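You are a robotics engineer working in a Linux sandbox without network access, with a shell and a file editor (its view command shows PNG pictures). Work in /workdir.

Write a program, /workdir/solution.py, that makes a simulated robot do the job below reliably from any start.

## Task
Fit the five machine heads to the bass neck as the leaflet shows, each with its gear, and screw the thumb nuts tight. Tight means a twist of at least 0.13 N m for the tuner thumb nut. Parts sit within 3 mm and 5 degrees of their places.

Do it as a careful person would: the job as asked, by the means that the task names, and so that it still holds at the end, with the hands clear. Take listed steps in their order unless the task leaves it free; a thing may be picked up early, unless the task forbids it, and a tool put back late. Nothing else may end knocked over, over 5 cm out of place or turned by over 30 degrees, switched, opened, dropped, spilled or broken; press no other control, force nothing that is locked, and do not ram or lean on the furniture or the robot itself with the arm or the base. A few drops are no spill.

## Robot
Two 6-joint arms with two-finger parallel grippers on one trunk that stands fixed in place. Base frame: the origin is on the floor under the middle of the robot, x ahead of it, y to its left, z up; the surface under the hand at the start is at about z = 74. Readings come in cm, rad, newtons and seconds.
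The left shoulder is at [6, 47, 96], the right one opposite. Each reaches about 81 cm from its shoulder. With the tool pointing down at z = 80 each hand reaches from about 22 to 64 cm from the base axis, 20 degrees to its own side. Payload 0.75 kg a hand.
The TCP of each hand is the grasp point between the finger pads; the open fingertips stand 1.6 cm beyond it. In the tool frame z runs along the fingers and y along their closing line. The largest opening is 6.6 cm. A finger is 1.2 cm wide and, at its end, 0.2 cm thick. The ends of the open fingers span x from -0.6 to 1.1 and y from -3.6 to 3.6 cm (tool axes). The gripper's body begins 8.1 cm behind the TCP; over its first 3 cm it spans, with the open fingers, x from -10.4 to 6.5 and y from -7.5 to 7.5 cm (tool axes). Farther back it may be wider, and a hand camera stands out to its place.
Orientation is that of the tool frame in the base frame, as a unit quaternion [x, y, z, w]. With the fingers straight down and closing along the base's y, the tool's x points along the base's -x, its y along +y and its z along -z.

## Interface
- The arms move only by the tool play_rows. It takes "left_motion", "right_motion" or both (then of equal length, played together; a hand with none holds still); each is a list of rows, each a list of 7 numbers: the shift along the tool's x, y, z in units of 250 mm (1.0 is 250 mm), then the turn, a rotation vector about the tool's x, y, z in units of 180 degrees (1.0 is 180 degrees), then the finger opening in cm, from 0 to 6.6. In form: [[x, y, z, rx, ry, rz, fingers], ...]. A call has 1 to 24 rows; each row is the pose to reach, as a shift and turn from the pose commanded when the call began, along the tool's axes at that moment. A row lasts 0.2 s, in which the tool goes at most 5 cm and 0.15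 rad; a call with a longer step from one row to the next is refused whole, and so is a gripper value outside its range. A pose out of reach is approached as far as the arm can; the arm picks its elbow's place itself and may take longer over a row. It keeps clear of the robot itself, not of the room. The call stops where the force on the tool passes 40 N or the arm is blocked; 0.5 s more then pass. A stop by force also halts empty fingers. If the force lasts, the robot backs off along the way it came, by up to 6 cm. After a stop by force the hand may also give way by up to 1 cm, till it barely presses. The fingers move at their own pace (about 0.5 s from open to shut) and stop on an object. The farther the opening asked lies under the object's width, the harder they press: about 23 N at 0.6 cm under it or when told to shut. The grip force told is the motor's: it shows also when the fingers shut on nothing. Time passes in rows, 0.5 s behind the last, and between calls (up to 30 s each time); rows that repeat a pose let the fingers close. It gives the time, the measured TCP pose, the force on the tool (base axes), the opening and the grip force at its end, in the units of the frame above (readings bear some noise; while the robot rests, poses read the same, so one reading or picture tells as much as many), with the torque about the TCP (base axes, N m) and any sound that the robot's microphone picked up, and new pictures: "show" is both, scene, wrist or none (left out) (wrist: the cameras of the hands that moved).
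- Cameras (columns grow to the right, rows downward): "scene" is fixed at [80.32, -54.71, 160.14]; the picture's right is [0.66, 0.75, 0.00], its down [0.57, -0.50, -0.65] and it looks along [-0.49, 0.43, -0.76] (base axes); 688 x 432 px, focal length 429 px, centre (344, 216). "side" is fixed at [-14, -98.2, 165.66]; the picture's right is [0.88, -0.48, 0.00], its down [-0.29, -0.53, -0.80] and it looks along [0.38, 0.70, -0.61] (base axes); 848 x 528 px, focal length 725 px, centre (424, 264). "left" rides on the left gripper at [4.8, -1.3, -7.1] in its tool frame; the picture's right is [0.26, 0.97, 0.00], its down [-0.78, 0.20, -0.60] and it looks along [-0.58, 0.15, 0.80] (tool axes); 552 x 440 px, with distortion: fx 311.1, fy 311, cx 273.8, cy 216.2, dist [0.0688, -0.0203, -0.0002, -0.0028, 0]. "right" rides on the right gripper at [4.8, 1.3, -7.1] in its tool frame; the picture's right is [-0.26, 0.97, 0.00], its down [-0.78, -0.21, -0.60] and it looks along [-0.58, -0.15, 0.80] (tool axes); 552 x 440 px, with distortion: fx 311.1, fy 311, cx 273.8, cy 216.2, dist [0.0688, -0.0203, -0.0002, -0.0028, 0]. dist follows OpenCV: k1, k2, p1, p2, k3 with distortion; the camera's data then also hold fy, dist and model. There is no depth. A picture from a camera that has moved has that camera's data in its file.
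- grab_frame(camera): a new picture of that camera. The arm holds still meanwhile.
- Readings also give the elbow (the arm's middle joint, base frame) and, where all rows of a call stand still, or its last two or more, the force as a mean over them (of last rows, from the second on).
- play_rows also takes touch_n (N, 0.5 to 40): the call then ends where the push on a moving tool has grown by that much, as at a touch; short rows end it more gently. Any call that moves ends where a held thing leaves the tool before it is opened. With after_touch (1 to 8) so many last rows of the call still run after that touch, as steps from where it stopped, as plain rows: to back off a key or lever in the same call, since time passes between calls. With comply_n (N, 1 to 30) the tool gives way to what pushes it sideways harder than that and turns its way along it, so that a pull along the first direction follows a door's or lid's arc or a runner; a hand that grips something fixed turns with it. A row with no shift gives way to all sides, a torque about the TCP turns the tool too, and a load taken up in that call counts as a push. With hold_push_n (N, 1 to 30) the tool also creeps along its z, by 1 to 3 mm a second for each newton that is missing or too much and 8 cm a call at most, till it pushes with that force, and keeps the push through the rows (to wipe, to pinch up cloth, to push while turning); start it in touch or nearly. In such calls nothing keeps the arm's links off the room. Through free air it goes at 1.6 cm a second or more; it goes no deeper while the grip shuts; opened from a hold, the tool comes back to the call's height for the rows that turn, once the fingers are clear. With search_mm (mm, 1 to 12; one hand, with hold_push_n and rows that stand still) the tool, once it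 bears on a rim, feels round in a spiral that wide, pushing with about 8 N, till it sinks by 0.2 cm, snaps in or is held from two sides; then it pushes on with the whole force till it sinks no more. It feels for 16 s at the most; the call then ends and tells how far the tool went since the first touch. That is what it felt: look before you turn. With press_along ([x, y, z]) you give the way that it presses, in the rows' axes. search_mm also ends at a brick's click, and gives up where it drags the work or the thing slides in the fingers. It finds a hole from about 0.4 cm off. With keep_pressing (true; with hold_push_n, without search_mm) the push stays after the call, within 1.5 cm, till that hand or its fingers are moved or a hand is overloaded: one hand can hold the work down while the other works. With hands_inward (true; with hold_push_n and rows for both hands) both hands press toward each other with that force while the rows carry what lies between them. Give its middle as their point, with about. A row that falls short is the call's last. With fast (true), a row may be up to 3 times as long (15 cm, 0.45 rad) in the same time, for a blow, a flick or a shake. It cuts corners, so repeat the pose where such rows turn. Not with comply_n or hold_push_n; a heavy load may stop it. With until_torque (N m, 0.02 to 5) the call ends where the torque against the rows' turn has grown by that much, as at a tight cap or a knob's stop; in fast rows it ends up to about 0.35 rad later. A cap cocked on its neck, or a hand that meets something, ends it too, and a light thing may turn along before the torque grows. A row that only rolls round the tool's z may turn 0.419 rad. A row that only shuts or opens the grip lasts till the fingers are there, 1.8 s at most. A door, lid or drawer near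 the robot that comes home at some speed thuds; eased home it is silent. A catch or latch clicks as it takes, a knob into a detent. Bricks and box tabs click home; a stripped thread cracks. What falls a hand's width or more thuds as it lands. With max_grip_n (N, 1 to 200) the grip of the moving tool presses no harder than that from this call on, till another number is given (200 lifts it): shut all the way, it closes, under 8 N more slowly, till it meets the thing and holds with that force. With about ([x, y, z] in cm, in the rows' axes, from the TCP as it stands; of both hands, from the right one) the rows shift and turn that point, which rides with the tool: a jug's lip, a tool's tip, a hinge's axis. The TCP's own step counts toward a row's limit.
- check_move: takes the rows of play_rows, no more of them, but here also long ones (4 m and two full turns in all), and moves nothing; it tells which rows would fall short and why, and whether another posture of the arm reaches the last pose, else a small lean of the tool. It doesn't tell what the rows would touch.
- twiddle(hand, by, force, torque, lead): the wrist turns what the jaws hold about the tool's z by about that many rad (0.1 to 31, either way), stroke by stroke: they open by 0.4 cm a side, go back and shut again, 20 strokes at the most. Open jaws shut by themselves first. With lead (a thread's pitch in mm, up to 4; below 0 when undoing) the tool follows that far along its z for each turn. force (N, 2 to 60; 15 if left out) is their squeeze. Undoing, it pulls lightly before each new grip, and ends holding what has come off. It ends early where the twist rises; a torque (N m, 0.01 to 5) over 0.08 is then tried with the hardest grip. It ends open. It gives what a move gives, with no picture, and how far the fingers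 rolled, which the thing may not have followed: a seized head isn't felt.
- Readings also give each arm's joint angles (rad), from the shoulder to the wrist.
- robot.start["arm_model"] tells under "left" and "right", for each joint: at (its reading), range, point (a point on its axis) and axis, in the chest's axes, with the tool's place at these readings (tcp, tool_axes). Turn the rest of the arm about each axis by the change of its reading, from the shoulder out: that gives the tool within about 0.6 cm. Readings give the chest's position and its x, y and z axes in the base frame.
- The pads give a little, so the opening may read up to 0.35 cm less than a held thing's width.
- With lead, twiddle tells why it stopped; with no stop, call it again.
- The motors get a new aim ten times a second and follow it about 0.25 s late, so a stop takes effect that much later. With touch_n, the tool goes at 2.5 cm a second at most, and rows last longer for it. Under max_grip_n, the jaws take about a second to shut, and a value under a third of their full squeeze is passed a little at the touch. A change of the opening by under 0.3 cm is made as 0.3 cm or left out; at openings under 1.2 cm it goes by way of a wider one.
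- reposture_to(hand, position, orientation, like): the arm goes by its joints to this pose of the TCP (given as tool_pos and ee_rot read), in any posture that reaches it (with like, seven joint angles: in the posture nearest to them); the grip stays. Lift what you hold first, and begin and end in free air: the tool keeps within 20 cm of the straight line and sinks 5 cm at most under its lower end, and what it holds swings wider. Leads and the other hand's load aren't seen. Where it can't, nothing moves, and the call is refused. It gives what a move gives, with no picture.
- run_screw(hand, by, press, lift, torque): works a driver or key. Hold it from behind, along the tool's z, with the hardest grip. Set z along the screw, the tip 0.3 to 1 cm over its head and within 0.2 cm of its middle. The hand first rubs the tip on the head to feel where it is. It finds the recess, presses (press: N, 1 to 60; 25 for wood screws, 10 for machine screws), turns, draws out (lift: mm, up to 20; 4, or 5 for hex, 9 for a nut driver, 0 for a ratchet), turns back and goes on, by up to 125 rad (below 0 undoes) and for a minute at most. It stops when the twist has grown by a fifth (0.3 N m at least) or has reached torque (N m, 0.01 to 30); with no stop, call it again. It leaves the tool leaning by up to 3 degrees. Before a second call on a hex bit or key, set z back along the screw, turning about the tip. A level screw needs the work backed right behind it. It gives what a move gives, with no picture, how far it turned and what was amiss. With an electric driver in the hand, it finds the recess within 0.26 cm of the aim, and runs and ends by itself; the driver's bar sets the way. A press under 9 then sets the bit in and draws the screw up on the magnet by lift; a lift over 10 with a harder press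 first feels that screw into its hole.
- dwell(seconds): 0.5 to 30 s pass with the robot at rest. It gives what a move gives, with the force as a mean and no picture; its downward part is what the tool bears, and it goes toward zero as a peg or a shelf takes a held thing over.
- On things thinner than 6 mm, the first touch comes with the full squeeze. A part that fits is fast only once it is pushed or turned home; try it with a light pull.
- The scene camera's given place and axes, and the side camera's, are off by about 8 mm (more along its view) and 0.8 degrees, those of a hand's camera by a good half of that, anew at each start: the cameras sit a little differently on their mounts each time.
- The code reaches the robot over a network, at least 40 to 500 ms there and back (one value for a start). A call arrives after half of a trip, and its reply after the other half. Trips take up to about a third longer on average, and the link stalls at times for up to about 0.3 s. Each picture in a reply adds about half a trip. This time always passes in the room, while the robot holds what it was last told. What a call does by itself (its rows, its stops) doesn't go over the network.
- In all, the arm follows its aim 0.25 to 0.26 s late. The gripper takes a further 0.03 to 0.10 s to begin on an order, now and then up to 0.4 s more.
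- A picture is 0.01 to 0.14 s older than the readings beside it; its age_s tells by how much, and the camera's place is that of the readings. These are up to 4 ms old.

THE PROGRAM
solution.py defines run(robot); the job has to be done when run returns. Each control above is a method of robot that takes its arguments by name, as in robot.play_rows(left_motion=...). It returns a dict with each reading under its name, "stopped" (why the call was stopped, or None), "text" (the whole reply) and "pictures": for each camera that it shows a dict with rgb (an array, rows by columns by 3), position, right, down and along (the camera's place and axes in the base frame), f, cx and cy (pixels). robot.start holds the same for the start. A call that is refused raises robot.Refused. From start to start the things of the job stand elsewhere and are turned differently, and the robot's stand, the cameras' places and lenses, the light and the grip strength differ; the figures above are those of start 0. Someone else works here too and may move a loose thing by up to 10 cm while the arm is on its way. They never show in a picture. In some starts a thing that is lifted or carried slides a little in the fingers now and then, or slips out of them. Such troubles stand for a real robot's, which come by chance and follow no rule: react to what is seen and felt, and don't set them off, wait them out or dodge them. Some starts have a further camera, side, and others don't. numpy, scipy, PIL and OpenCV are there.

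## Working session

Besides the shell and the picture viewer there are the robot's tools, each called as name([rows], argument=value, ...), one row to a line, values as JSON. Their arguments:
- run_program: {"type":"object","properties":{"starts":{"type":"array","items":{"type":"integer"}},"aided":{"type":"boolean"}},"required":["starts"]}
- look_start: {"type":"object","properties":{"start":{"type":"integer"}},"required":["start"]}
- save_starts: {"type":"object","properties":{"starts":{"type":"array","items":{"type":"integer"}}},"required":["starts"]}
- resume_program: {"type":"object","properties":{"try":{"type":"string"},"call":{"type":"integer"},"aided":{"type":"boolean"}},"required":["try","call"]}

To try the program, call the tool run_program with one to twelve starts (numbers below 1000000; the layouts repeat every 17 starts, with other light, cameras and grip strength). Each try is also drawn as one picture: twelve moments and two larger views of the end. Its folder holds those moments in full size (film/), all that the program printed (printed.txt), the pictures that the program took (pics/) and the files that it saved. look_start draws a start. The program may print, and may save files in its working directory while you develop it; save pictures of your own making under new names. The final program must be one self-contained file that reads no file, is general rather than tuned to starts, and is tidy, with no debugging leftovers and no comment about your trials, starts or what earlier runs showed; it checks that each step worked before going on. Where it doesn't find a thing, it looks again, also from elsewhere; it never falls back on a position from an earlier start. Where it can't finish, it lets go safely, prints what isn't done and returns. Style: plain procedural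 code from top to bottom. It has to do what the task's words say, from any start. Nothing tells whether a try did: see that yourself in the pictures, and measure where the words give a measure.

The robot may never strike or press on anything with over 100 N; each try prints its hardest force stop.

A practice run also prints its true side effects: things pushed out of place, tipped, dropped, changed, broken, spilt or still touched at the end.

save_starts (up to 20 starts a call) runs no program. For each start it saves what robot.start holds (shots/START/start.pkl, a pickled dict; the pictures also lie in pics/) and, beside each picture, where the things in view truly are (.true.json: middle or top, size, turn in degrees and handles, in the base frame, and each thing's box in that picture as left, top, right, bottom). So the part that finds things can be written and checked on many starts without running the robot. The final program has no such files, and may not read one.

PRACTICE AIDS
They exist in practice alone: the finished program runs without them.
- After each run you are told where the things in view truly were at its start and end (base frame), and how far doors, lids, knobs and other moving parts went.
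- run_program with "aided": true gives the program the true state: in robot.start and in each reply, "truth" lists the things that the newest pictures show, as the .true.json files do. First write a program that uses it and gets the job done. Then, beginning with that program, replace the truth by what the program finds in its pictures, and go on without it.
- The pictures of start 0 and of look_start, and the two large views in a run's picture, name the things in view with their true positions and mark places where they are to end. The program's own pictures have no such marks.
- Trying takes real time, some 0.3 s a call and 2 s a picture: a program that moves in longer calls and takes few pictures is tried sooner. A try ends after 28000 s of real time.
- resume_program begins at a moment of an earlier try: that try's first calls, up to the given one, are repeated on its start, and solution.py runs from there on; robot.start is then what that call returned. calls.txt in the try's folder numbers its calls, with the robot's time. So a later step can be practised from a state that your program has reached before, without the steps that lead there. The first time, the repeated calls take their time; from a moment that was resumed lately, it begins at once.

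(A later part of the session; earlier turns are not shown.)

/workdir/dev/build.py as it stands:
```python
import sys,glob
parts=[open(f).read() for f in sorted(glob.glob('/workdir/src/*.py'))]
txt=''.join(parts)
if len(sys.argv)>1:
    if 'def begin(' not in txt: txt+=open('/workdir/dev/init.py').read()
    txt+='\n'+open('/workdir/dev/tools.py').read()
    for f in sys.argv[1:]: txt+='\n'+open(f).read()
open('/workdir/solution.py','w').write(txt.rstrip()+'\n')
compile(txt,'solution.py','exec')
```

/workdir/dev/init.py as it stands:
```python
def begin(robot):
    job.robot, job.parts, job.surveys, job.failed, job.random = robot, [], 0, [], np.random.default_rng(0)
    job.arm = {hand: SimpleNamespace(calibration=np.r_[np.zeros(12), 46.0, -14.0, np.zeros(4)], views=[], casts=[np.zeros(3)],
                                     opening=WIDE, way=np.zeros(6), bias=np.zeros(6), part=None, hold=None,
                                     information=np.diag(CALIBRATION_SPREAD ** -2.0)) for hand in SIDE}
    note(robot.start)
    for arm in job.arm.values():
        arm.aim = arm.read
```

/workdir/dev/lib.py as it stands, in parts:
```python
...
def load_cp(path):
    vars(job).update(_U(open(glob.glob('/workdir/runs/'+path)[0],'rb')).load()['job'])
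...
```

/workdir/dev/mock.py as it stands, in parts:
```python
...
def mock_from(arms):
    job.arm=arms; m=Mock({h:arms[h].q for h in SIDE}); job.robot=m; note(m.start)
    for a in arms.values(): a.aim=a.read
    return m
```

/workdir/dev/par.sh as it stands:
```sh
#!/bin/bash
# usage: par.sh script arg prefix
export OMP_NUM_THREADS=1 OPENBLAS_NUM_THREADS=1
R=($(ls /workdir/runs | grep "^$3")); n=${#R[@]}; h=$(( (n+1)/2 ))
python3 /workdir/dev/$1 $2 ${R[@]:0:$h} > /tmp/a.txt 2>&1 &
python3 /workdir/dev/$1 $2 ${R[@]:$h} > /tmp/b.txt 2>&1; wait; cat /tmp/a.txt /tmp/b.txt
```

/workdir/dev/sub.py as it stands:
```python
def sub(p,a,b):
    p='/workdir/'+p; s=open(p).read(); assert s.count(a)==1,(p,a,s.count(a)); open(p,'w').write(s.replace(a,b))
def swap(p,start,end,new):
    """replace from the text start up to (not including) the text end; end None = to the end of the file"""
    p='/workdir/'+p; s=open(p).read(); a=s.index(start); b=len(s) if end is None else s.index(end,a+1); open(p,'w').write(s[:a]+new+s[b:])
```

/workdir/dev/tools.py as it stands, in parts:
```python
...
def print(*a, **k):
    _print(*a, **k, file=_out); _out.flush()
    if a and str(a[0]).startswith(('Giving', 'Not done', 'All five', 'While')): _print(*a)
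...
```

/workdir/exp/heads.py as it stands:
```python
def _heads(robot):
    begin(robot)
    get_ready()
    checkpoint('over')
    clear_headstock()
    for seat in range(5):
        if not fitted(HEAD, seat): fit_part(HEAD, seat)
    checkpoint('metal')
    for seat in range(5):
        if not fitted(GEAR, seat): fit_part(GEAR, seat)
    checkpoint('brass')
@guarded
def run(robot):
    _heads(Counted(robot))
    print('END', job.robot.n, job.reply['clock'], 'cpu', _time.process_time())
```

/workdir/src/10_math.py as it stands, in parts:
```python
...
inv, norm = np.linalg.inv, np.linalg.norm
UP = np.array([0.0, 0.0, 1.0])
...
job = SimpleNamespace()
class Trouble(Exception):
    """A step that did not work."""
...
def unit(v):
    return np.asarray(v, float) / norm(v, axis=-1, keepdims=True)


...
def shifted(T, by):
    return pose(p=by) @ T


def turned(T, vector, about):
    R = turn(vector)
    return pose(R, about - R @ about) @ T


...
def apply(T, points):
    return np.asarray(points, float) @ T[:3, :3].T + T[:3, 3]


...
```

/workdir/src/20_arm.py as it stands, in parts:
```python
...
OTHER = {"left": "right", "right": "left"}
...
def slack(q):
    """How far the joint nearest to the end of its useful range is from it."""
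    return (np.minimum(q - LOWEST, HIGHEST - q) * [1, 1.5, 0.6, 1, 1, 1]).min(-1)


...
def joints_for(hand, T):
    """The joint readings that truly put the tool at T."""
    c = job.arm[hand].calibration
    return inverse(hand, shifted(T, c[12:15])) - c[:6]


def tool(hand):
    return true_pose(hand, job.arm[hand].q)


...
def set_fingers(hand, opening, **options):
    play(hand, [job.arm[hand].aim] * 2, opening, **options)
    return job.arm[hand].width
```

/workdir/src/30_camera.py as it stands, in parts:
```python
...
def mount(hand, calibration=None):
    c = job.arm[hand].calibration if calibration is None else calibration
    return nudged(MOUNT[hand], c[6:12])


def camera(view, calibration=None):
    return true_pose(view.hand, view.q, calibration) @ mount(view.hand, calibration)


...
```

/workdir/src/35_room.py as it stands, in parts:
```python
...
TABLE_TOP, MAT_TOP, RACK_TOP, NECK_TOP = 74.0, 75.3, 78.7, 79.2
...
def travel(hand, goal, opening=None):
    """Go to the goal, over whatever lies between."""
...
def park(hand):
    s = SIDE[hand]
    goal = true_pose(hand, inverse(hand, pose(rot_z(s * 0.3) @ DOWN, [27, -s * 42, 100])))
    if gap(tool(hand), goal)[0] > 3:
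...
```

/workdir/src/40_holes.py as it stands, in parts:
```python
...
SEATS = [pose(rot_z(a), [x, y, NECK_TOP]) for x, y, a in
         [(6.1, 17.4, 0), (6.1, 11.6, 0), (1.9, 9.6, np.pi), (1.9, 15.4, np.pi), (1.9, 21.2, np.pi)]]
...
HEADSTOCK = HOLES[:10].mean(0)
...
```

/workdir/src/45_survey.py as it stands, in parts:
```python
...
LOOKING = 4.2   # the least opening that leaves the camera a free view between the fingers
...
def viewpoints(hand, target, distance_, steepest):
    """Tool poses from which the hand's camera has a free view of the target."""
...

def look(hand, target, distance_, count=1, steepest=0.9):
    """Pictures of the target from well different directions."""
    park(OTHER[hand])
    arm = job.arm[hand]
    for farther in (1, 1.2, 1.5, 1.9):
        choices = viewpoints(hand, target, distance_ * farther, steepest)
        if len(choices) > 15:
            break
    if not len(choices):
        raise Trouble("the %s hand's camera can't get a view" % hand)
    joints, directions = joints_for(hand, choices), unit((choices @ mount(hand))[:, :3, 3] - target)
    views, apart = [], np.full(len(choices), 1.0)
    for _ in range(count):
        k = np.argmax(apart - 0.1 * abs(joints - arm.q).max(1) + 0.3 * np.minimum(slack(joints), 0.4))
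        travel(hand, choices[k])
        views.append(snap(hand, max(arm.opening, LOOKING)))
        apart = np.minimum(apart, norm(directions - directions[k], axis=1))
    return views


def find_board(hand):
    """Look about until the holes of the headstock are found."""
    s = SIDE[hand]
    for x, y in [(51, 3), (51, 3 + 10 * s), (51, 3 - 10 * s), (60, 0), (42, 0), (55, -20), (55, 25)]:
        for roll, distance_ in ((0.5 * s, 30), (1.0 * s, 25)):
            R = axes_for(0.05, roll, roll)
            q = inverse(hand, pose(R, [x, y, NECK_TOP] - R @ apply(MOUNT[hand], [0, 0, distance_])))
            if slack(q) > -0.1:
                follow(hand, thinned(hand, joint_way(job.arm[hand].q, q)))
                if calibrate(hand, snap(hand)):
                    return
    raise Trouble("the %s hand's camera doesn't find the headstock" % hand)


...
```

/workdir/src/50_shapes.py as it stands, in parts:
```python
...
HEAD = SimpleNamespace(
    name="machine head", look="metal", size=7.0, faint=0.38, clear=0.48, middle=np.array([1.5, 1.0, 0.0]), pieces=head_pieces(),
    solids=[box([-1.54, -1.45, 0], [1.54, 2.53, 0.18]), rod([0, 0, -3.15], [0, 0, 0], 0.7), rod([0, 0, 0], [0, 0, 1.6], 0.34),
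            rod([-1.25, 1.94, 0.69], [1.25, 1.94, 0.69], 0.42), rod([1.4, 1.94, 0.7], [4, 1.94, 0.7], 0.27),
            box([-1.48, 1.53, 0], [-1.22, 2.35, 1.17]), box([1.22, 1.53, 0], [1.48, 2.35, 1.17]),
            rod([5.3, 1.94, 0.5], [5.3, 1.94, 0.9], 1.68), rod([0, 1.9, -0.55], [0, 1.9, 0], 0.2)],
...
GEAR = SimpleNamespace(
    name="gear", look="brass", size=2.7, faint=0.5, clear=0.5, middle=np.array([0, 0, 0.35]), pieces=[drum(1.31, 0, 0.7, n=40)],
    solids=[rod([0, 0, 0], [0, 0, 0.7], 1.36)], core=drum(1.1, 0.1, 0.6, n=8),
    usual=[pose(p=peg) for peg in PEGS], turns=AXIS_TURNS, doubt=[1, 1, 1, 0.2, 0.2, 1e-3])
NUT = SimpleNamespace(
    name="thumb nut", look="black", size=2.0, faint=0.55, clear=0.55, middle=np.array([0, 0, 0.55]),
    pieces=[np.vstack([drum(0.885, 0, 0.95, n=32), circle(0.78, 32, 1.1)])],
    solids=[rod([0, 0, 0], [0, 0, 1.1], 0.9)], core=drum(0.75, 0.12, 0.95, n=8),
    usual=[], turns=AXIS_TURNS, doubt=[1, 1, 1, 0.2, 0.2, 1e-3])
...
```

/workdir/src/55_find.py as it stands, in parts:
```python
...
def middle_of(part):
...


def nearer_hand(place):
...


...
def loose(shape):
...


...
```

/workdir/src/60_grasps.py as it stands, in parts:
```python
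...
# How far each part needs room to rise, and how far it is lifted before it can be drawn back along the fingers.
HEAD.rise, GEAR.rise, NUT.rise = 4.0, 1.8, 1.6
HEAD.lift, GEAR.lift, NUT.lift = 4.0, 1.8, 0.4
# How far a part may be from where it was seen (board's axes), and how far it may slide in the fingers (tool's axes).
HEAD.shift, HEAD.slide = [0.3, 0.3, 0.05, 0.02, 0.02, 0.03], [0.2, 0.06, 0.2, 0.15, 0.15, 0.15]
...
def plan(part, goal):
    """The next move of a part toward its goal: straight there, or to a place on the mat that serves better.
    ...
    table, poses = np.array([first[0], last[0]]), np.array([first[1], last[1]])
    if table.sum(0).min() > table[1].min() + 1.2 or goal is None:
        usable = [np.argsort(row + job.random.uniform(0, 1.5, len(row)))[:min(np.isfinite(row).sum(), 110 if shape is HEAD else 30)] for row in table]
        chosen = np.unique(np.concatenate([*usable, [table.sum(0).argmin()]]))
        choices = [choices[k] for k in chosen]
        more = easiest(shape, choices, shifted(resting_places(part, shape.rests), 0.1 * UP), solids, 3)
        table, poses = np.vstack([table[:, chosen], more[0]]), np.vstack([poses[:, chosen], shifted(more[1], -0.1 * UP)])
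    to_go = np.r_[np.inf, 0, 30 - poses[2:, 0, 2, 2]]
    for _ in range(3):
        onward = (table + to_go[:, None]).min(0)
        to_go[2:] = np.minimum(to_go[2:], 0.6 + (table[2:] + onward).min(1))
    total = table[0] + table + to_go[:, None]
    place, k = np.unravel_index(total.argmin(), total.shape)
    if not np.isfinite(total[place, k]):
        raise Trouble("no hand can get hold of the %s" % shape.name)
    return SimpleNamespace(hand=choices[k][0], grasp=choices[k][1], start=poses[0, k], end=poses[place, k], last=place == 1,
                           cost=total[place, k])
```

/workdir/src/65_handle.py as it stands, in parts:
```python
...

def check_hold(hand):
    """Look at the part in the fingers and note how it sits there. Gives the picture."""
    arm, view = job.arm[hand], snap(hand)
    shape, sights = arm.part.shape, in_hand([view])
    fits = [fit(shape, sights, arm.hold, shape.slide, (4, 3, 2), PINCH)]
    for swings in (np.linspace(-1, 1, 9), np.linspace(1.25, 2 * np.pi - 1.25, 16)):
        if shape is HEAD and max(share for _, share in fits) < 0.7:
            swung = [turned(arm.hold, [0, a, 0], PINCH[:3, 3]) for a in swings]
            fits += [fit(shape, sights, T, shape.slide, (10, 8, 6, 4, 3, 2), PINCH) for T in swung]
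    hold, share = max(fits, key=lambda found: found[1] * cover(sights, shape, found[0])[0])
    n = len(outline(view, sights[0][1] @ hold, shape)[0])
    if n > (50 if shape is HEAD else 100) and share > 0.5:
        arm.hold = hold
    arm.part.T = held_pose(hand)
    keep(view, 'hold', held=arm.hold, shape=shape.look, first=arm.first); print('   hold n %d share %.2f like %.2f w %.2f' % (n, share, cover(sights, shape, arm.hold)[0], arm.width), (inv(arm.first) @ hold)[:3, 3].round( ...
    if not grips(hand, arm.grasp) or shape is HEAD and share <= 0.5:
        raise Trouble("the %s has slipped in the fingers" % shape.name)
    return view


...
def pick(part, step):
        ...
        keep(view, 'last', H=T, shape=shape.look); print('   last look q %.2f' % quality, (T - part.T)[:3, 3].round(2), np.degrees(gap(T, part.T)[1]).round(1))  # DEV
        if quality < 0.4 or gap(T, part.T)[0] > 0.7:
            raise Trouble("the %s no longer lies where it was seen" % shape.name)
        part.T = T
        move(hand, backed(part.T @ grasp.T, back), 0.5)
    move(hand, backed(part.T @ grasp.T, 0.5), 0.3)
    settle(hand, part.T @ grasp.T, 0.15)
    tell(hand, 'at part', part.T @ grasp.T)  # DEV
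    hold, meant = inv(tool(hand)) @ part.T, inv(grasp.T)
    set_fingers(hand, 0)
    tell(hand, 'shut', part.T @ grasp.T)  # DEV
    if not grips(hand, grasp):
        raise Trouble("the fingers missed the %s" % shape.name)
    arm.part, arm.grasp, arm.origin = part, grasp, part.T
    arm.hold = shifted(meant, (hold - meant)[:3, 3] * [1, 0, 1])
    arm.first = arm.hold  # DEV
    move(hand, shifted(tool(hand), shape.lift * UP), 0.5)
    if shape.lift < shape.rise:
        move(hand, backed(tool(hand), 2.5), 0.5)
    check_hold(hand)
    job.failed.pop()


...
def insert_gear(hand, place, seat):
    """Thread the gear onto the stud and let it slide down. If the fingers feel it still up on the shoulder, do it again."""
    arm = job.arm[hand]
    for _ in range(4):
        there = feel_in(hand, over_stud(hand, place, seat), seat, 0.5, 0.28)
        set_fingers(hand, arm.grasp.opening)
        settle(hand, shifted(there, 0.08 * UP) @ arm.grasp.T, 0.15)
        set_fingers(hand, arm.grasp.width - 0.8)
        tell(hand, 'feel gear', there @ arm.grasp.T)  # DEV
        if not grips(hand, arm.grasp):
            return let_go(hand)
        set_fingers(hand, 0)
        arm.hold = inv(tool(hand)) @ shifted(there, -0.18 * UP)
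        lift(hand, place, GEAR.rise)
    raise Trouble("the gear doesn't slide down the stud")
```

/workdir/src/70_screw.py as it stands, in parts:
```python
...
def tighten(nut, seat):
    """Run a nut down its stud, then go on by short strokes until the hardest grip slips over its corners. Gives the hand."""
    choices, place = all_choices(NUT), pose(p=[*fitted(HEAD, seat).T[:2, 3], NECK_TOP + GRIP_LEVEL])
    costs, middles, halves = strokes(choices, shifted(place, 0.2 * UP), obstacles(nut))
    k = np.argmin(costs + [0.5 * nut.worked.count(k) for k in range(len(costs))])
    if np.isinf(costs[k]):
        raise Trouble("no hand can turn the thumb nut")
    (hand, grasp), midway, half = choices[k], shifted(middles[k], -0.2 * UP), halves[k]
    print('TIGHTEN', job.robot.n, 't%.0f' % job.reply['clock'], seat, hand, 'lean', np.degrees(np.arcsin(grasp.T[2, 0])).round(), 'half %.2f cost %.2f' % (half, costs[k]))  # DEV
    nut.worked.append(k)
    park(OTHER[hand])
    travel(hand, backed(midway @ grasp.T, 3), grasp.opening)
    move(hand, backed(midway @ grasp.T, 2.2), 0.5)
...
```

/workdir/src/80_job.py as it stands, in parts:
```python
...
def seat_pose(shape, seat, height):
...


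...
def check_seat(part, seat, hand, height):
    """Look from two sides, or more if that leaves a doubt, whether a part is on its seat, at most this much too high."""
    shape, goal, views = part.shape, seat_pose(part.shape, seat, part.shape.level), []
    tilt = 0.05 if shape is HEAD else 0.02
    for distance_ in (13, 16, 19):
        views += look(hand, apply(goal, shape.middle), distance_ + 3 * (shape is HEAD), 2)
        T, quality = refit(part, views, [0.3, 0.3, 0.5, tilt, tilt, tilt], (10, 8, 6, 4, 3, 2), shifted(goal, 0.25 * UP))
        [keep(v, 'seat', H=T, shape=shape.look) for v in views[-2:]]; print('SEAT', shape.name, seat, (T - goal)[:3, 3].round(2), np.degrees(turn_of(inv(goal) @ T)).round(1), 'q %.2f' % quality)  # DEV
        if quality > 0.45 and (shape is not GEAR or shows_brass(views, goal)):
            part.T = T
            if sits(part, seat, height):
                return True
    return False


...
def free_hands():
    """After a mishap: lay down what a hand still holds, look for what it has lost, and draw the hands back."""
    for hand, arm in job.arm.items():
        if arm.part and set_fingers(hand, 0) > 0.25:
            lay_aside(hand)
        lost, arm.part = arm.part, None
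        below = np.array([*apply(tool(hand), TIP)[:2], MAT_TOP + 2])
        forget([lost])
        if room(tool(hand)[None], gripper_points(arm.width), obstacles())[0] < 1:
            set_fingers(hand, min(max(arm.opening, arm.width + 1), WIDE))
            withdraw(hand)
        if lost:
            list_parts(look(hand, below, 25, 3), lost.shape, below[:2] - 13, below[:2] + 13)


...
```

```bash
cd /workdir && python3 - <<'E'
exec(open('/workdir/dev/sub.py').read())
H='src/65_handle.py'
sub(H,'''def check_hold(hand):''','''def note_hold(hand, T):
    """The fingers have shut on a part at T, which has centred it between them."""
    arm = job.arm[hand]
    meant = inv(arm.grasp.T)
    arm.hold = shifted(meant, (inv(tool(hand)) @ T - meant)[:3, 3] * [1, 0, 1])
    arm.first = arm.hold  # DEV


def check_hold(hand):''')
sub(H,'''    hold, meant = inv(tool(hand)) @ part.T, inv(grasp.T)
''','')
sub(H,'''    arm.part, arm.grasp, arm.origin = part, grasp, part.T
    arm.hold = shifted(meant, (hold - meant)[:3, 3] * [1, 0, 1])
    arm.first = arm.hold  # DEV
''','''    arm.part, arm.grasp = part, grasp
    note_hold(hand, part.T)
''')
sub(H,'''        arm.hold = inv(tool(hand)) @ shifted(there, -0.18 * UP)
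''','''        note_hold(hand, shifted(there, -0.18 * UP))
''')
sub('src/70_screw.py','[0.5 * nut.worked.count(k) for k in range(len(costs))]','[0.5 * nut.worked.count(choice) for choice in range(len(costs))]')
sub('src/60_grasps.py','''HEAD.rise, GEAR.rise''','''HEAD.rise, GEAR.rise''')
sub('src/60_grasps.py','''# How far a part may be from where''','''# Fingers that stand closer than this don't hold the part, whichever way it has turned.
HEAD.thinnest, GEAR.thinnest, NUT.thinnest = 0.25, 0.55, 0.9
# How far a part may be from where''')
J='src/80_job.py'
sub(J,'''        if arm.part and set_fingers(hand, 0) > 0.25:''','''        if arm.part and arm.opening == 0 and set_fingers(hand, 0) > arm.part.shape.thinnest:''')
sub(J,'''    for distance_ in (13, 16, 19):
        views += look(hand, apply(goal, shape.middle), distance_ + 3 * (shape is HEAD), 2)
''','''    for _ in range(3):
        views = look(hand, apply(goal, shape.middle), 16 if shape is HEAD else 13, 2, earlier=views)
''')
swap('src/45_survey.py','def look(','def find_board(','''def look(hand, target, distance_, count=1, steepest=0.9, earlier=()):
    """The earlier pictures of the target and so many more, all from well different directions."""
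    park(OTHER[hand])
    arm, views = job.arm[hand], list(earlier)
    for farther in (1, 1.2, 1.5, 1.9):
        choices = viewpoints(hand, target, distance_ * farther, steepest)
        if len(choices) > 15:
            break
    if not len(choices):
        raise Trouble("the %s hand's camera can't get a view" % hand)
    joints, directions = joints_for(hand, choices), unit((choices @ mount(hand))[:, :3, 3] - target)
    for _ in range(count):
        apart = np.min([np.ones(len(choices))] + [norm(directions - unit(camera(view)[:3, 3] - target), axis=1) for view in views], 0)
        travel(hand, choices[np.argmax(apart - 0.1 * abs(joints - arm.q).max(1) + 0.3 * np.minimum(slack(joints), 0.4))])
        views.append(snap(hand, max(arm.opening, LOOKING)))
    return views


''')
E
cat > dev/t_mock.py <<'E'
exec(open('/workdir/dev/lib.py').read())
def tell(*a): pass
for run in sys.argv[2:]:
    load_cp(run+'/cp_over.pkl'); m=mock_from(job.arm); t0=time.process_time(); job.neck=np.zeros(3)
    snap=lambda hand,opening=None: SimpleNamespace(hand=hand,q=job.arm[hand].q)
    n=0;bad=0
    for p in job.parts:
        try: look(nearer_hand(middle_of(p)),middle_of(p),15,3); n+=3
        except Trouble as e: print(run,middle_of(p),e)
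    print(run,'looks',n,'rows',m.rows,'cpu %.1f'%(time.process_time()-t0))
    heads=sorted(loose(HEAD),key=lambda p:norm(middle_of(p)-HEADSTOCK))
    for seat,p in zip(range(5),heads):
        s=''
        for _ in range(4):
            try: st=plan(p,seat_pose(HEAD,seat,0))
            except Trouble as e: s+=str(e); break
            s+=' | %s %s %.0f cost %.2f'%(st.hand,st.grasp.name,np.degrees(np.arcsin(st.grasp.T[2,0])),st.cost); p.T=st.end
            if st.last: s+=' z %.1f'%(st.end[2,3]-NECK_TOP); p.T=SEATS[seat]; p.seat=seat; break
        print('   ',seat,s)
E
dev/par.sh t_mock.py x 042_
```

```text
042_start0 looks 42 rows 733 cpu 2.5
    0  | right plate 28 cost 0.46 z 0.4
    1  | left plate 20 cost 1.43 | right plate 20 cost 0.38 z 0.4
    2  | left plate 35 cost 0.61 z 0.4
    3  | left plate -20 cost 0.36 z 0.4
042_start1 looks 42 rows 687 cpu 2.0
    0  | left plate 41 cost 1.92 | right plate 41 cost 0.73 z 0.4
    1  | left plate 20 cost 1.43 | right plate 28 cost 0.45 z 0.4
    2  | left plate -28 cost 0.44 z 0.4
    3  | left stud and worm 10 cost 0.13 z 0.0
042_start10 [19.969 36.253 78.58 ] the left hand's camera can't get a view
042_start10 looks 42 rows 822 cpu 2.8
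    0  | left stud and worm 10 cost 0.07 z 0.0
    1  | right stud 41 cost 2.24 z 0.0
    2  | left plate -28 cost 0.44 z 0.4
    3  | left plate -10 cost 1.14 z 0.4
    4  | left plate 10 cost 0.42 z 0.4
042_start14 looks 48 rows 858 cpu 2.9
    0  | right stud 41 cost 2.31 z 0.0
    1  | left stud and worm 41 cost 0.58 z 0.0
    2  | left stud and worm -35 cost 1.68 z 0.0
    3 no hand can get hold of the machine head
    4  | left plate -28 cost 0.44 z 0.4
042_start15 [  5.617 -32.556  75.729] the right hand's camera can't get a view
042_start15 looks 45 rows 757 cpu 3.1
    0  | left post -90 cost 3.35 | right plate 41 cost 0.83 z 0.4
    1  | right plate 20 cost 0.79 z 0.4
    2  | left plate -28 cost 1.97 | right plate 0 cost 0.92 z 0.4
    3  | left plate 35 cost 0.58 z 0.4
    4  | left plate 20 cost 0.41 z 0.4
042_start2 looks 45 rows 781 cpu 3.3
    0  | right plate 41 cost 0.81 z 0.4
    1  | left plate 35 cost 1.55 | right plate 28 cost 0.46 z 0.4
    2  | left plate 50 cost 2.31 | right plate 0 cost 1.02 z 0.4
    3  | left plate -41 cost 0.85 z 0.4
    4  | left plate 20 cost 0.40 z 0.4
042_start3 looks 45 rows 816 cpu 2.9
    0  | right plate 41 cost 0.62 z 0.4
    1  | left stud 20 cost 3.02 | right plate 20 cost 0.38 z 0.4
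    2  | left stud -20 cost 2.97 | right plate 0 cost 0.39 z 0.4
    3  | left plate 46 cost 1.40 z 0.4
    4  | left plate 35 cost 0.53 z 0.4
042_start5 looks 45 rows 739 cpu 3.1
    0  | left post 90 cost 2.38 | right plate 28 cost 0.45 z 0.4
    1  | left stud and worm 20 cost 0.13 z 0.0
    2  | left plate 20 cost 0.38 z 0.4
    3  | left stud and worm 20 cost 0.23 z 0.0
    4  | left plate -10 cost 0.35 z 0.4
042_start6 looks 45 rows 875 cpu 2.6
    0  | right plate -50 cost 1.91 z 0.4
    1  | left plate 20 cost 1.56 | right plate 28 cost 0.52 z 0.4
    2  | left stud 41 cost 2.24 z 0.0
    3 no hand can get hold of the machine head
    4  | left stud -54 cost 2.64 z 0.0
042_start7 looks 42 rows 749 cpu 2.7
    0  | left stud and worm 35 cost 0.39 z 0.0
    1  | left plate 41 cost 3.52 | right stud 41 cost 2.30 z 0.0
    2  | left stud 35 cost 2.18 z 0.0
    3  | left plate 35 cost 0.55 z 0.4
042_start8 looks 45 rows 802 cpu 3.3
    0  | left stud and worm -41 cost 0.99 z 0.0
    1  | left plate -10 cost 1.48 | right plate 28 cost 0.49 z 0.4
    2  | left stud -41 cost 2.31 z 0.0
    3  | left plate 28 cost 0.74 z 0.4
    4  | left plate 46 cost 0.72 z 0.4
042_start9 [20.402 36.339 78.099] the left hand's camera can't get a view
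042_start9 looks 42 rows 761 cpu 2.2
    0  | left stud 10 cost 4.89 | right stud 41 cost 2.33 z 0.0
    1  | left plate -20 cost 1.87 | right plate 41 cost 0.83 z 0.4
    2  | left plate 35 cost 0.69 z 0.4
    3  | left plate 46 cost 0.74 z 0.4
    4  | left plate -10 cost 0.36 z 0.4
```

```bash
cd /workdir && python3 dev/build.py exp/heads.py
```

```text
(no output)
```

run_program(starts=[3,4,11,13])

```text
start 3: the program ran to its end; ended at 1243 s after 626 calls; force stops 0; side effects: none; picture: runs/043_start3/film.png
truly, at the start (base frame, cm): machine head middle [60.0, 33.4, 75.1], turned -103.0 degrees; tuner gear middle [41.9, -26.0, 76.4], turned -90.0 degrees; machine head middle [57.4, 18.2, 77.9], turned -90.0 degrees; tuner gear middle [41.9, -31.6, 76.4], turned -90.0 degrees; machine head middle [57.4, 11.0, 77.9], turned -90.0 degrees; tuner gear middle [41.9, -37.2, 76.4], turned -90.0 degrees; machine head middle [39.3, 35.9, 75.2], turned 49.0 degrees; tuner gear middle [41.9, -42.8, 76.4], turned -90.0 degrees; machine head middle [35.9, -10.2, 76.5], turned -151.0 degrees; tuner gear middle [41.9, -48.4, 76.4], turned -90.0 degrees; tuner thumb nut middle [59.7, -29.1, 75.8], turned -138.0 degrees; tuner thumb nut middle [47.6, -28.2, 75.8], turned 107.0 degrees; tuner thumb nut middle [42.2, -17.8, 75.8], turned -64.0 degrees; tuner thumb nut middle [35.7, -45.7, 75.8], turned 98.0 degrees; tuner thumb nut middle [29.5, -39.0, 74.5], turned 41.0 degrees; neck work board middle [48.1, -22.5, 76.3], turned -90.0 degrees
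truly, at the end (base frame, cm): machine head middle [47.4, -8.2, 78.4], turned -90.0 degrees; tuner gear middle [54.2, -5.1, 79.7], turned -21.0 degrees; machine head middle [47.4, -14.0, 78.4], turned -90.0 degrees; tuner gear middle [54.3, -10.9, 79.7], turned -86.0 degrees; machine head middle [57.0, -9.9, 78.4], turned 90.0 degrees; tuner gear middle [50.0, -12.9, 79.7], turned -20.0 degrees; machine head middle [47.4, -2.4, 78.4], turned -90.0 degrees; tuner gear middle [50.2, -1.4, 79.7], turned -142.0 degrees; machine head middle [57.0, -4.1, 78.4], turned 88.0 degrees; tuner gear middle [50.1, -7.1, 79.7], turned 58.0 degrees; tuner thumb nut middle [59.7, -29.1, 75.8], turned -138.0 degrees; tuner thumb nut middle [47.6, -28.2, 75.8], turned 107.0 degrees; tuner thumb nut middle [42.2, -17.8, 75.8], turned -64.0 degrees; tuner thumb nut middle [35.7, -45.7, 75.8], turned 98.0 degrees; tuner thumb nut middle [29.5, -39.0, 74.5], turned 41.0 degrees; neck work board middle [48.1, -22.5, 76.3], turned -90.0 degrees

start 4: the program ran to its end; ended at 1682 s after 714 calls; force stops 0; side effects: none; picture: runs/043_start4/film.png
truly, at the start (base frame, cm): machine head middle [56.4, 47.1, 75.0], turned -118.0 degrees; tuner gear middle [41.9, -11.0, 76.4], turned -90.0 degrees; machine head middle [57.3, 33.3, 77.6], turned 83.0 degrees; tuner gear middle [41.9, -16.6, 76.4], turned -90.0 degrees; machine head middle [34.0, 12.4, 76.5], turned 88.0 degrees; tuner gear middle [41.9, -22.2, 76.4], turned -90.0 degrees; machine head middle [33.0, 41.9, 75.8], turned -131.0 degrees; tuner gear middle [41.9, -27.8, 76.4], turned -90.0 degrees; machine head middle [34.0, 30.3, 76.5], turned 102.0 degrees; tuner gear middle [41.9, -33.4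, 76.4], turned -90.0 degrees; tuner thumb nut middle [40.9, -5.1, 75.8], turned -99.0 degrees; tuner thumb nut middle [47.7, -14.9, 75.8], turned 33.0 degrees; tuner thumb nut middle [35.8, -27.0, 75.8], turned 139.0 degrees; tuner thumb nut middle [34.3, 1.0, 75.8], turned -166.0 degrees; tuner thumb nut middle [41.9, -37.7, 75.8], turned 153.0 degrees; bass neck middle [51.8, -20.9, 77.9], turned -90.0 degrees
truly, at the end (base frame, cm): machine head middle [47.4, 12.6, 78.4], turned -90.0 degrees; tuner gear middle [54.3, 9.9, 79.7], turned -111.0 degrees; machine head middle [57.1, 10.9, 78.4], turned 89.0 degrees; tuner gear middle [54.3, 3.9, 79.7], turned -129.0 degrees; machine head middle [57.0, 5.1, 78.4], turned 91.0 degrees; tuner gear middle [50.1, 2.0, 79.7], turned 69.0 degrees; machine head middle [47.4, 6.9, 78.4], turned -92.0 degrees; tuner gear middle [50.2, 7.8, 79.7], turned 82.0 degrees; machine head middle [47.4, 0.9, 78.4], turned -90.0 degrees; tuner gear middle [50.1, 13.7, 79.7], turned 122.0 degrees; tuner thumb nut middle [40.9, -5.1, 75.8], turned -99.0 degrees; tuner thumb nut middle [47.7, -14.9, 75.8], turned 33.0 degrees; tuner thumb nut middle [35.8, -27.0, 75.8], turned 139.0 degrees; tuner thumb nut middle [34.3, 1.0, 75.8], turned -166.0 degrees; tuner thumb nut middle [41.9, -37.7, 75.8], turned 153.0 degrees; neck work board middle [48.1, -7.5, 76.3], turned -90.0 degrees

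start 11: the program ran to its end; ended at 1129 s after 519 calls; force stops 0; side effects: none; picture: runs/043_start11/film.png
truly, at the start (base frame, cm): machine head middle [58.3, 38.5, 75.0], turned -142.0 degrees; tuner gear middle [41.9, -21.0, 76.4], turned -90.0 degrees; machine head middle [56.2, 20.6, 76.5], turned 131.0 degrees; tuner gear middle [41.9, -26.6, 76.4], turned -90.0 degrees; machine head middle [36.1, 2.8, 76.5], turned 42.0 degrees; tuner gear middle [41.9, -32.2, 76.4], turned -90.0 degrees; machine head middle [48.7, 37.5, 75.8], turned 164.0 degrees; tuner gear middle [41.9, -37.8, 76.4], turned -90.0 degrees; machine head middle [35.4, 15.2, 76.5], turned 176.0 degrees; tuner gear middle [41.9, -43.4, 76.4], turned -90.0 degrees; tuner thumb nut middle [41.1, -11.7, 75.8], turned 43.0 degrees; tuner thumb nut middle [46.5, -29.1, 75.8], turned 78.0 degrees; tuner thumb nut middle [58.3, -18.1, 75.8], turned 56.0 degrees; tuner thumb nut middle [31.9, -24.1, 75.8], turned 167.0 degrees; tuner thumb nut middle [45.7, -42.8, 75.8], turned -156.0 degrees; bass neck middle [51.8, -30.9, 77.9], turned -90.0 degrees
truly, at the end (base frame, cm): machine head middle [47.3, 2.6, 78.4], turned -90.0 degrees; tuner gear middle [54.3, -0.1, 79.7], turned -142.0 degrees; machine head middle [56.9, -4.8, 78.4], turned 91.0 degrees; tuner gear middle [54.2, -5.8, 79.7], turned -120.0 degrees; machine head middle [56.9, 1.0, 78.4], turned 91.0 degrees; tuner gear middle [50.0, -7.9, 79.7], turned -10.0 degrees; machine head middle [47.3, -3.2, 78.4], turned -90.0 degrees; tuner gear middle [50.0, -2.1, 79.7], turned -131.0 degrees; machine head middle [47.3, -9.0, 78.4], turned -90.0 degrees; tuner gear middle [50.0, 3.7, 79.7],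 turned 69.0 degrees; tuner thumb nut middle [41.1, -11.7, 75.8], turned 43.0 degrees; tuner thumb nut middle [46.5, -29.1, 75.8], turned 78.0 degrees; tuner thumb nut middle [58.3, -18.1, 75.8], turned 56.0 degrees; tuner thumb nut middle [31.9, -24.1, 75.8], turned 167.0 degrees; tuner thumb nut middle [45.7, -42.8, 75.8], turned -156.0 degrees; neck work board middle [48.1, -17.5, 76.3], turned -90.0 degrees

start 13: the program ran to its end; ended at 112 s after 43 calls; force stops 0; side effects: none; picture: runs/043_start13/film.png
truly, at the start (base frame, cm): machine head middle [58.4, 49.4, 75.5], turned -7.0 degrees; tuner gear middle [36.9, -6.0, 76.4], turned -90.0 degrees; machine head middle [44.8, 42.6, 76.3], turned 160.0 degrees; tuner gear middle [36.9, -11.6, 76.4], turned -90.0 degrees; machine head middle [52.2, 28.9, 77.6], turned 94.0 degrees; tuner gear middle [36.9, -17.2, 76.4], turned -90.0 degrees; machine head middle [43.8, 54.3, 75.2], turned 22.0 degrees; tuner gear middle [36.9, -22.8, 76.4], turned -90.0 degrees; machine head middle [34.4, 27.8, 76.5], turned 58.0 degrees; tuner gear middle [36.9, -28.4, 76.4], turned -90.0 degrees; tuner thumb nut middle [56.0, -7.9, 75.8], turned 78.0 degrees; tuner thumb nut middle [31.6, 2.8, 75.8], turned -145.0 degrees; tuner thumb nut middle [27.3, -19.5, 75.8], turned -148.0 degrees; tuner thumb nut middle [53.8, -0.9, 75.8], turned 148.0 degrees; tuner thumb nut middle [27.9, -28.9, 75.8], turned -15.0 degrees; bass neck middle [46.8, -15.9, 77.9], turned -90.0 degrees
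truly, at the end (base frame, cm): machine head middle [58.4, 49.4, 75.5], turned -7.0 degrees; tuner gear middle [36.9, -6.0, 76.4], turned -90.0 degrees; machine head middle [44.8, 42.6, 76.3], turned 160.0 degrees; tuner gear middle [36.9, -11.6, 76.4], turned -90.0 degrees; machine head middle [52.2, 28.9, 77.6], turned 94.0 degrees; tuner gear middle [36.9, -17.2, 76.4], turned -90.0 degrees; machine head middle [43.8, 54.3, 75.2], turned 22.0 degrees; tuner gear middle [36.9, -22.8, 76.4], turned -90.0 degrees; machine head middle [34.4, 27.8, 76.5], turned 58.0 degrees; tuner gear middle [36.9, -28.4, 76.4], turned -90.0 degrees; tuner thumb nut middle [56.0, -7.9, 75.8], turned 78.0 degrees; tuner thumb nut middle [31.6, 2.8, 75.8], turned -145.0 degrees; tuner thumb nut middle [27.3, -19.5, 75.8], turned -148.0 degrees; tuner thumb nut middle [53.8, -0.9, 75.8], turned 148.0 degrees; tuner thumb nut middle [27.9, -28.9, 75.8], turned -15.0 degrees; bass neck middle [46.8, -15.9, 77.9], turned -90.0 degrees
FAILED Trouble("the right hand's camera doesn't find the headstock")
```

```bash
cd /workdir; cat > dev/sum.sh <<'E'
#!/bin/bash
for r in "$@"; do echo "== $r"; grep -E "^(PLAN|SEAT|TIGHTEN|IN|CLEAR|Trying|And then|While|Skipped|  !|checkpoint|Giving|END|Trace|   hangs)" /workdir/runs/$r/out.txt | sed -e 's/machine head/head/; s/thumb nut/nut/; s/  */ /g; s/\.0 / /g' | cut -c1-140; done
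E
chmod +x dev/sum.sh; dev/sum.sh 043_start3 043_start4 043_start11; tail -20 runs/043_start13/out.txt | cut -c1-200
```

```text
== 043_start3
checkpoint over call 74 clock 124.7
CLEAR? [-5.9 4.7 75.9] 5.967366858983247e-08 0.015214400510971317
PLAN 82 t174 head 0 right plate 41 [-10.6 10.1 77.6] tilt 57 [ 6.1 17.4 79.6] 0.62 q 0.88
IN head after 0 [ 0.01 -0.01 2.62]
SEAT head 0 [ 0.05 -0.02 0.01] [ 0.2 -0.1 0. ] q 0.89
PLAN 119 t253 head 1 left stud 28 [11.9 34.6 78.8] tilt 0 [-12.2 14.4 77.5] 3.03 q 0.90
PLAN 146 t319 head 1 right plate 20 [-12.2 14.4 77.6] tilt 57 [ 6.1 11.6 79.6] 0.38 q 0.92
 ! 157 play_rows right joints allow a turn about the tool's z of: [0.873, -5.061] | stopped in row 16 (right hand): the held thing left the 
Trying again: the right hand was stopped: stopped in row 16 (right hand): the held thing left the tool; the commanded pose is now the measur
PLAN 172 t375 head 1 right plate 35 [-4.1 13.5 77.5] tilt 60 [ 6.1 11.6 79.6] 0.64 q 0.87
IN head after 0 [0.04 0.02 2.65]
SEAT head 1 [ 0.09 -0.03 0. ] [ 0.3 -0.3 -0.2] q 0.90
PLAN 210 t448 head 2 left stud 20 [11.9 41.8 78.9] tilt 0 [-7.7 27. 77.5] 2.98 q 0.87
PLAN 234 t496 head 2 right plate 0 [-7.7 26.8 77.5] tilt 58 [ 1.9 9.6 79.6] 0.39 q 0.92
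IN head after 2 [-0.06 -0.06 2.52]
SEAT head 2 [-0.09 -0. 0.05] [-0.2 -0.3 0.2] q 0.91
PLAN 286 t593 head 3 left plate 46 [14.3 55.2 76.9] tilt 45 [ 1.9 15.4 79.6] 1.38 q 0.69
IN head after 1 [-0.04 0.07 2.58]
SEAT head 3 [-0.01 0.07 -0.02] [-0.3 -0.1 0.4] q 0.90
PLAN 327 t665 head 4 left plate 35 [-11.2 59.9 76.4] tilt 57 [ 1.9 21.2 79.6] 0.53 q 0.73
IN head after 0 [0. 0.02 2.75]
SEAT head 4 [-0.06 0.11 0.6 ] [ 0.9 3.3 -4.2] q 0.90
SEAT head 4 [-0.07 0.11 0.54] [ 2.3 3.3 -4. ] q 0.90
SEAT head 4 [-0.07 0.11 0.53] [ 2.4 3.2 -4. ] q 0.91
Trying again: the head doesn't sit right
PLAN 376 t783 head 4 right stud and worm 28 [ 1.8 21.3 79.8] tilt 5 [ 1.9 21.2 79.2] 0.26 q 0.87
IN head after 1 [ 0. -0. 2.26]
SEAT head 4 [-0.02 0.08 0.05] [-0.3 -0.4 0. ] q 0.90
checkpoint metal call 409 clock 841.9
PLAN 415 t856 gear 0 right rim -20 [-6.2 -3.5 76.1] tilt 0 [ 6.2 17.4 80.2] 0.14 q 0.88
IN gear after 0 [ 0.09 0.06 -0.14]
SEAT gear 0 [-0.13 0.03 0.08] [ 1.8 2.1 -0.5] q 0.82
PLAN 454 t926 gear 1 right rim 10 [-6.2 -9.1 76.1] tilt 0 [ 6.2 11.6 80.2] 0.04 q 0.85
IN gear after 0 [-0.15 -0.11 0.04]
SEAT gear 1 [-0.01 0.02 0.03] [-1.2 -1.4 0.2] q 0.80
Trying again: no gear lies where one was seen
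Trying again: no gear lies where one was seen
PLAN 500 t1018 gear 2 right rim 0 [ -6.2 -14.7 76.1] tilt 0 [ 1.8 9.6 80.2] 0 q 0.83
IN gear after 0 [-0.06 0.07 0.11]
SEAT gear 2 [ 0.06 -0.05 0.03] [0.2 1.9 0.1] q 0.79
PLAN 535 t1075 gear 3 right rim 10 [ -6.2 -25.9 76.1] tilt 0 [ 1.9 15.4 80.2] 0.03 q 0.70
IN gear after 0 [-0. -0. 0.11]
SEAT gear 3 [ 0.05 -0.05 0.04] [ 0.3 -0.1 0.1] q 0.81
Skipped a view: the right hand's camera can't get a view
PLAN 596 t1199 gear 4 right rim 20 [ -6.2 -20.3 76.1] tilt 0 [ 1.9 21.3 80.2] 0.12 q 0.82
IN gear after 0 [ 0.01 -0.03 -0.05]
SEAT gear 4 [ 0.14 -0.1 0.08] [-0.1 2.6 0.8] q 0.82
checkpoint brass call 626 clock 1243.1
END 626 1243.1 cpu 160.91614674
== 043_start4
checkpoint over call 71 clock 157.0
CLEAR? [-7.2 2.4 75.9] 5.985349976200816e-08 5.985349976200816e-08
PLAN 77 t202 head 0 left stud and worm -20 [ 6.5 40.1 78.5] tilt 2 [ 6.1 17.4 79.2] 1.09 q 0.87
 ! 88 play_rows left joints allow a turn about the tool's z of: [3.316, -2.618] | stopped in row 3 (left hand): the held thing left the tool
Trying again: the left hand was stopped: stopped in row 3 (left hand): the held thing left the tool; the commanded pose is now the measured 
PLAN 102 t265 head 0 left stud 50 [ 6. 40.7 78.5] tilt 4 [ 6.1 17.4 79.2] 2.59 q 0.87
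IN head after 1 [-0.08 0.28 2.64]
SEAT head 0 [0.13 0.04 0.02] [ 0.3 0.2 -1.1] q 0.89
Trying again: no head lies where one was seen
Trying again: no head lies where one was seen
PLAN 165 t430 head 1 left plate -46 [-17. 19.5 77.7] tilt 59 [-8.7 14.4 77.5] 3.48 q 0.85
PLAN 192 t508 head 1 right stud 41 [-8.6 14.5 77.8] tilt 57 [ 6.1 11.6 79.2] 2.27 q 0.87
IN head after 0 [ 0.02 -0.07 2.65]
SEAT head 1 [ 0.05 -0. 0.03] [ 0.5 0.2 -0.1] q 0.89
PLAN 228 t595 head 2 left plate -28 [-16.8 36.8 77.6] tilt 59 [ 2. 9.6 79.6] 0.76 q 0.78
IN head after 9 [-0.12 0.09 2.42]
SEAT head 2 [-0.07 0.14 0.58] [ 3.5 0.1 -5.9] q 0.88
SEAT head 2 [-0.08 0.13 0.58] [ 3.7 0.1 -6. ] q 0.88
SEAT head 2 [-0.08 0.12 0.58] [ 4.2 0.2 -6. ] q 0.88
Trying again: the head doesn't sit right
PLAN 345 t848 head 2 left stud and worm 28 [ 1.9 9.7 79.8] tilt 4 [ 2. 9.6 79.2] 0.27 q 0.87
IN head after 0 [-0.01 0.03 2.72]
SEAT head 2 [-0.02 0.03 0.09] [ 0.6 -0.4 0.1] q 0.92
PLAN 380 t921 head 3 left plate 28 [-13.8 47.4 77.6] tilt 56 [ 2. 15.4 79.6] 0.53 q 0.87
IN head after 0 [-0.04 0.13 2.75]
SEAT head 3 [-0.04 0.02 0.07] [-1.8 -1.8 -2.2] q 0.86
PLAN 419 t1020 head 4 left stud and worm 0 [10.3 54. 76.9] tilt 30 [ 2. 21.1 79.2] 0.24 q 0.88
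IN head after 4 [-0.18 0.02 2.71]
SEAT head 4 [-0.09 0.02 0.03] [-0.3 -0.6 -0.1] q 0.88
checkpoint metal call 476 clock 1130.3
PLAN 484 t1158 gear 0 left rim 35 [-6.2 -3.5 76. ] tilt 0 [ 6.2 17.4 80.2] 0.4 q 0.76
IN gear after 0 [-0.07 -0.03 -0.06]
SEAT gear 0 [ 0. -0.04 -0.03] [-0.5 0.7 -0.7] q 0.82
PLAN 526 t1249 gear 1 right rim 41 [-6.2 -9.1 76. ] tilt 0 [ 6.3 11.6 80.2] 0.5 q 0.68
IN gear after 0 [-0.08 -0.2 -0.28]
SEAT gear 1 [ 0.01 -0.13 -0. ] [2.3 1.5 0.2] q 0.64
PLAN 561 t1322 gear 2 right rim 28 [ -6.2 -14.7 75.9] tilt 0 [ 2. 9.6 80.2] 0.24 q 0.79
IN gear after 0 [ 0.07 -0.2 -0.09]
SEAT gear 2 [ 0.1 -0.11 0.11] [-7. -0.8 -0. ] q 0.70
PLAN 597 t1398 gear 3 right rim -41 [ -6.2 -20.3 76. ] tilt 0 [ 2. 15.4 80.2] 0.51 q 0.67
IN gear after 0 [-0.11 -0.03 -0.14]
SEAT gear 3 [ 0.08 -0.02 0.07] [-3.9 2.7 0.1] q 0.70
Skipped a view: the left hand's camera can't get a view
PLAN 658 t1547 gear 4 right rim -20 [ -6.2 -25.9 76. ] tilt 0 [-13.5 16. 75.3] 0.72 q 0.70
PLAN 683 t1618 gear 4 left rim 0 [-13.5 15.8 75.4] tilt 0 [ 1.9 21.2 80.2] 0 q 0.81
IN gear after 0 [-0.11 -0. 0.1 ]
SEAT gear 4 [0.08 0.02 0.03] [-1.4 0.9 0.3] q 0.68
checkpoint brass call 714 clock 1682.0
END 714 1682 cpu 174.78189748
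== 043_start11
checkpoint over call 69 clock 137.8
CLEAR? [-7. 5.8 75.8] 5.962956169391908e-08 0.015215763606796863
PLAN 75 t183 head 0 left plate -20 [-14.1 22.1 77.6] tilt 57 [-8.7 20.4 77.5] 1.86 q 0.88
PLAN 100 t243 head 0 right plate 41 [-8.6 20.3 77.6] tilt 58 [ 6.1 17.4 79.6] 0.81 q 0.87
IN head after 1 [ 0.01 -0.06 2.51]
SEAT head 0 [ 0.12 -0.07 0.04] [1.1 0.1 0.7] q 0.87
PLAN 154 t368 head 1 left plate 35 [ 6.2 36.1 77.6] tilt 58 [-12.8 14.5 77.5] 1.55 q 0.81
PLAN 178 t426 head 1 right plate 28 [-12.6 14.5 77.7] tilt 57 [ 6.1 11.6 79.6] 0.45 q 0.85
IN head after 0 [ 0.05 -0.1 2.62]
SEAT head 1 [ 0.13 -0.03 0.05] [1. 0.7 0.8] q 0.86
PLAN 215 t510 head 2 left stud 41 [-12.6 29.8 77.6] tilt 57 [ 1.9 9.6 79.2] 2.24 q 0.88
IN head after 2 [0. 0.01 2.73]
SEAT head 2 [0.01 0.01 0.06] [-0.5 -0.3 -0. ] q 0.86
Trying again: no head lies where one was seen
PLAN 269 t631 head 3 left stud 28 [-0.6 52.8 77.4] tilt 60 [ 1.9 15.4 79.2] 2.07 q 0.83
IN head after 0 [-0.09 0.06 2.7 ]
SEAT head 3 [0.01 0.01 0.05] [-0.6 -0.7 -0.1] q 0.92
PLAN 302 t708 head 4 left plate 35 [11.7 54.1 76.8] tilt 38 [ 1.9 21.2 79.6] 1.29 q 0.78
IN head after 1 [0. 0.01 2.68]
SEAT head 4 [-0.01 0.01 0.07] [-0.8 -0.7 -0. ] q 0.86
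checkpoint metal call 336 clock 769.5
PLAN 344 t794 gear 0 right rim 28 [-6.2 -3.5 76.1] tilt 0 [ 6.2 17.3 80.2] 0.26 q 0.72
IN gear after 0 [-0.07 -0.04 -0.28]
SEAT gear 0 [-0.03 0.03 0.07] [ 1.9 0.7 -0.2] q 0.68
PLAN 381 t861 gear 1 right rim -20 [-6.2 -9.2 76. ] tilt 0 [ 6.2 11.6 80.2] 0.12 q 0.83
IN gear after 0 [-0.14 0.03 0.08]
SEAT gear 1 [-0.06 0.04 0.02] [-2.8 0.7 -0.7] q 0.81
PLAN 416 t929 gear 2 right rim -10 [ -6.2 -14.8 76. ] tilt 0 [ 1.9 9.6 80.2] 0.03 q 0.66
IN gear after 0 [-0.14 -0.11 -0.26]
SEAT gear 2 [-0.03 -0.14 0.12] [-3.1 1. -0.3] q 0.64
PLAN 454 t1004 gear 3 right rim 20 [ -6.2 -20.4 76. ] tilt 0 [ 1.9 15.4 80.2] 0.12 q 0.83
IN gear after 0 [0.08 0.07 0.08]
SEAT gear 3 [ 0.08 -0. 0.06] [0.9 2. 0.2] q 0.79
PLAN 491 t1072 gear 4 right rim 28 [ -6.2 -26. 76. ] tilt 0 [ 1.8 21.2 80.2] 0.27 q 0.72
IN gear after 0 [ 0.09 -0.08 0.02]
SEAT gear 4 [ 0.13 -0.02 0.13] [-1.1 -0.8 0.3] q 0.73
checkpoint brass call 519 clock 1128.5
END 519 1128.5 cpu 128.01941782
Traceback (most recent call last):
  File "solution.py", line 1974, in run
    try: f(robot)
         ~^^^^^^^
  File "solution.py", line 1999, in run
    _heads(Counted(robot))
    ~~~~~~^^^^^^^^^^^^^^^^
  File "solution.py", line 1988, in _heads
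    get_ready()
    ~~~~~~~~~^^
  File "solution.py", line 1875, in get_ready
    find_board(hand)
    ~~~~~~~~~~^^^^^^
  File "solution.py", line 732, in find_board
    raise Trouble("the %s hand's camera doesn't find the headstock" % hand)
<run_path>.Trouble: the right hand's camera doesn't find the headstock
```

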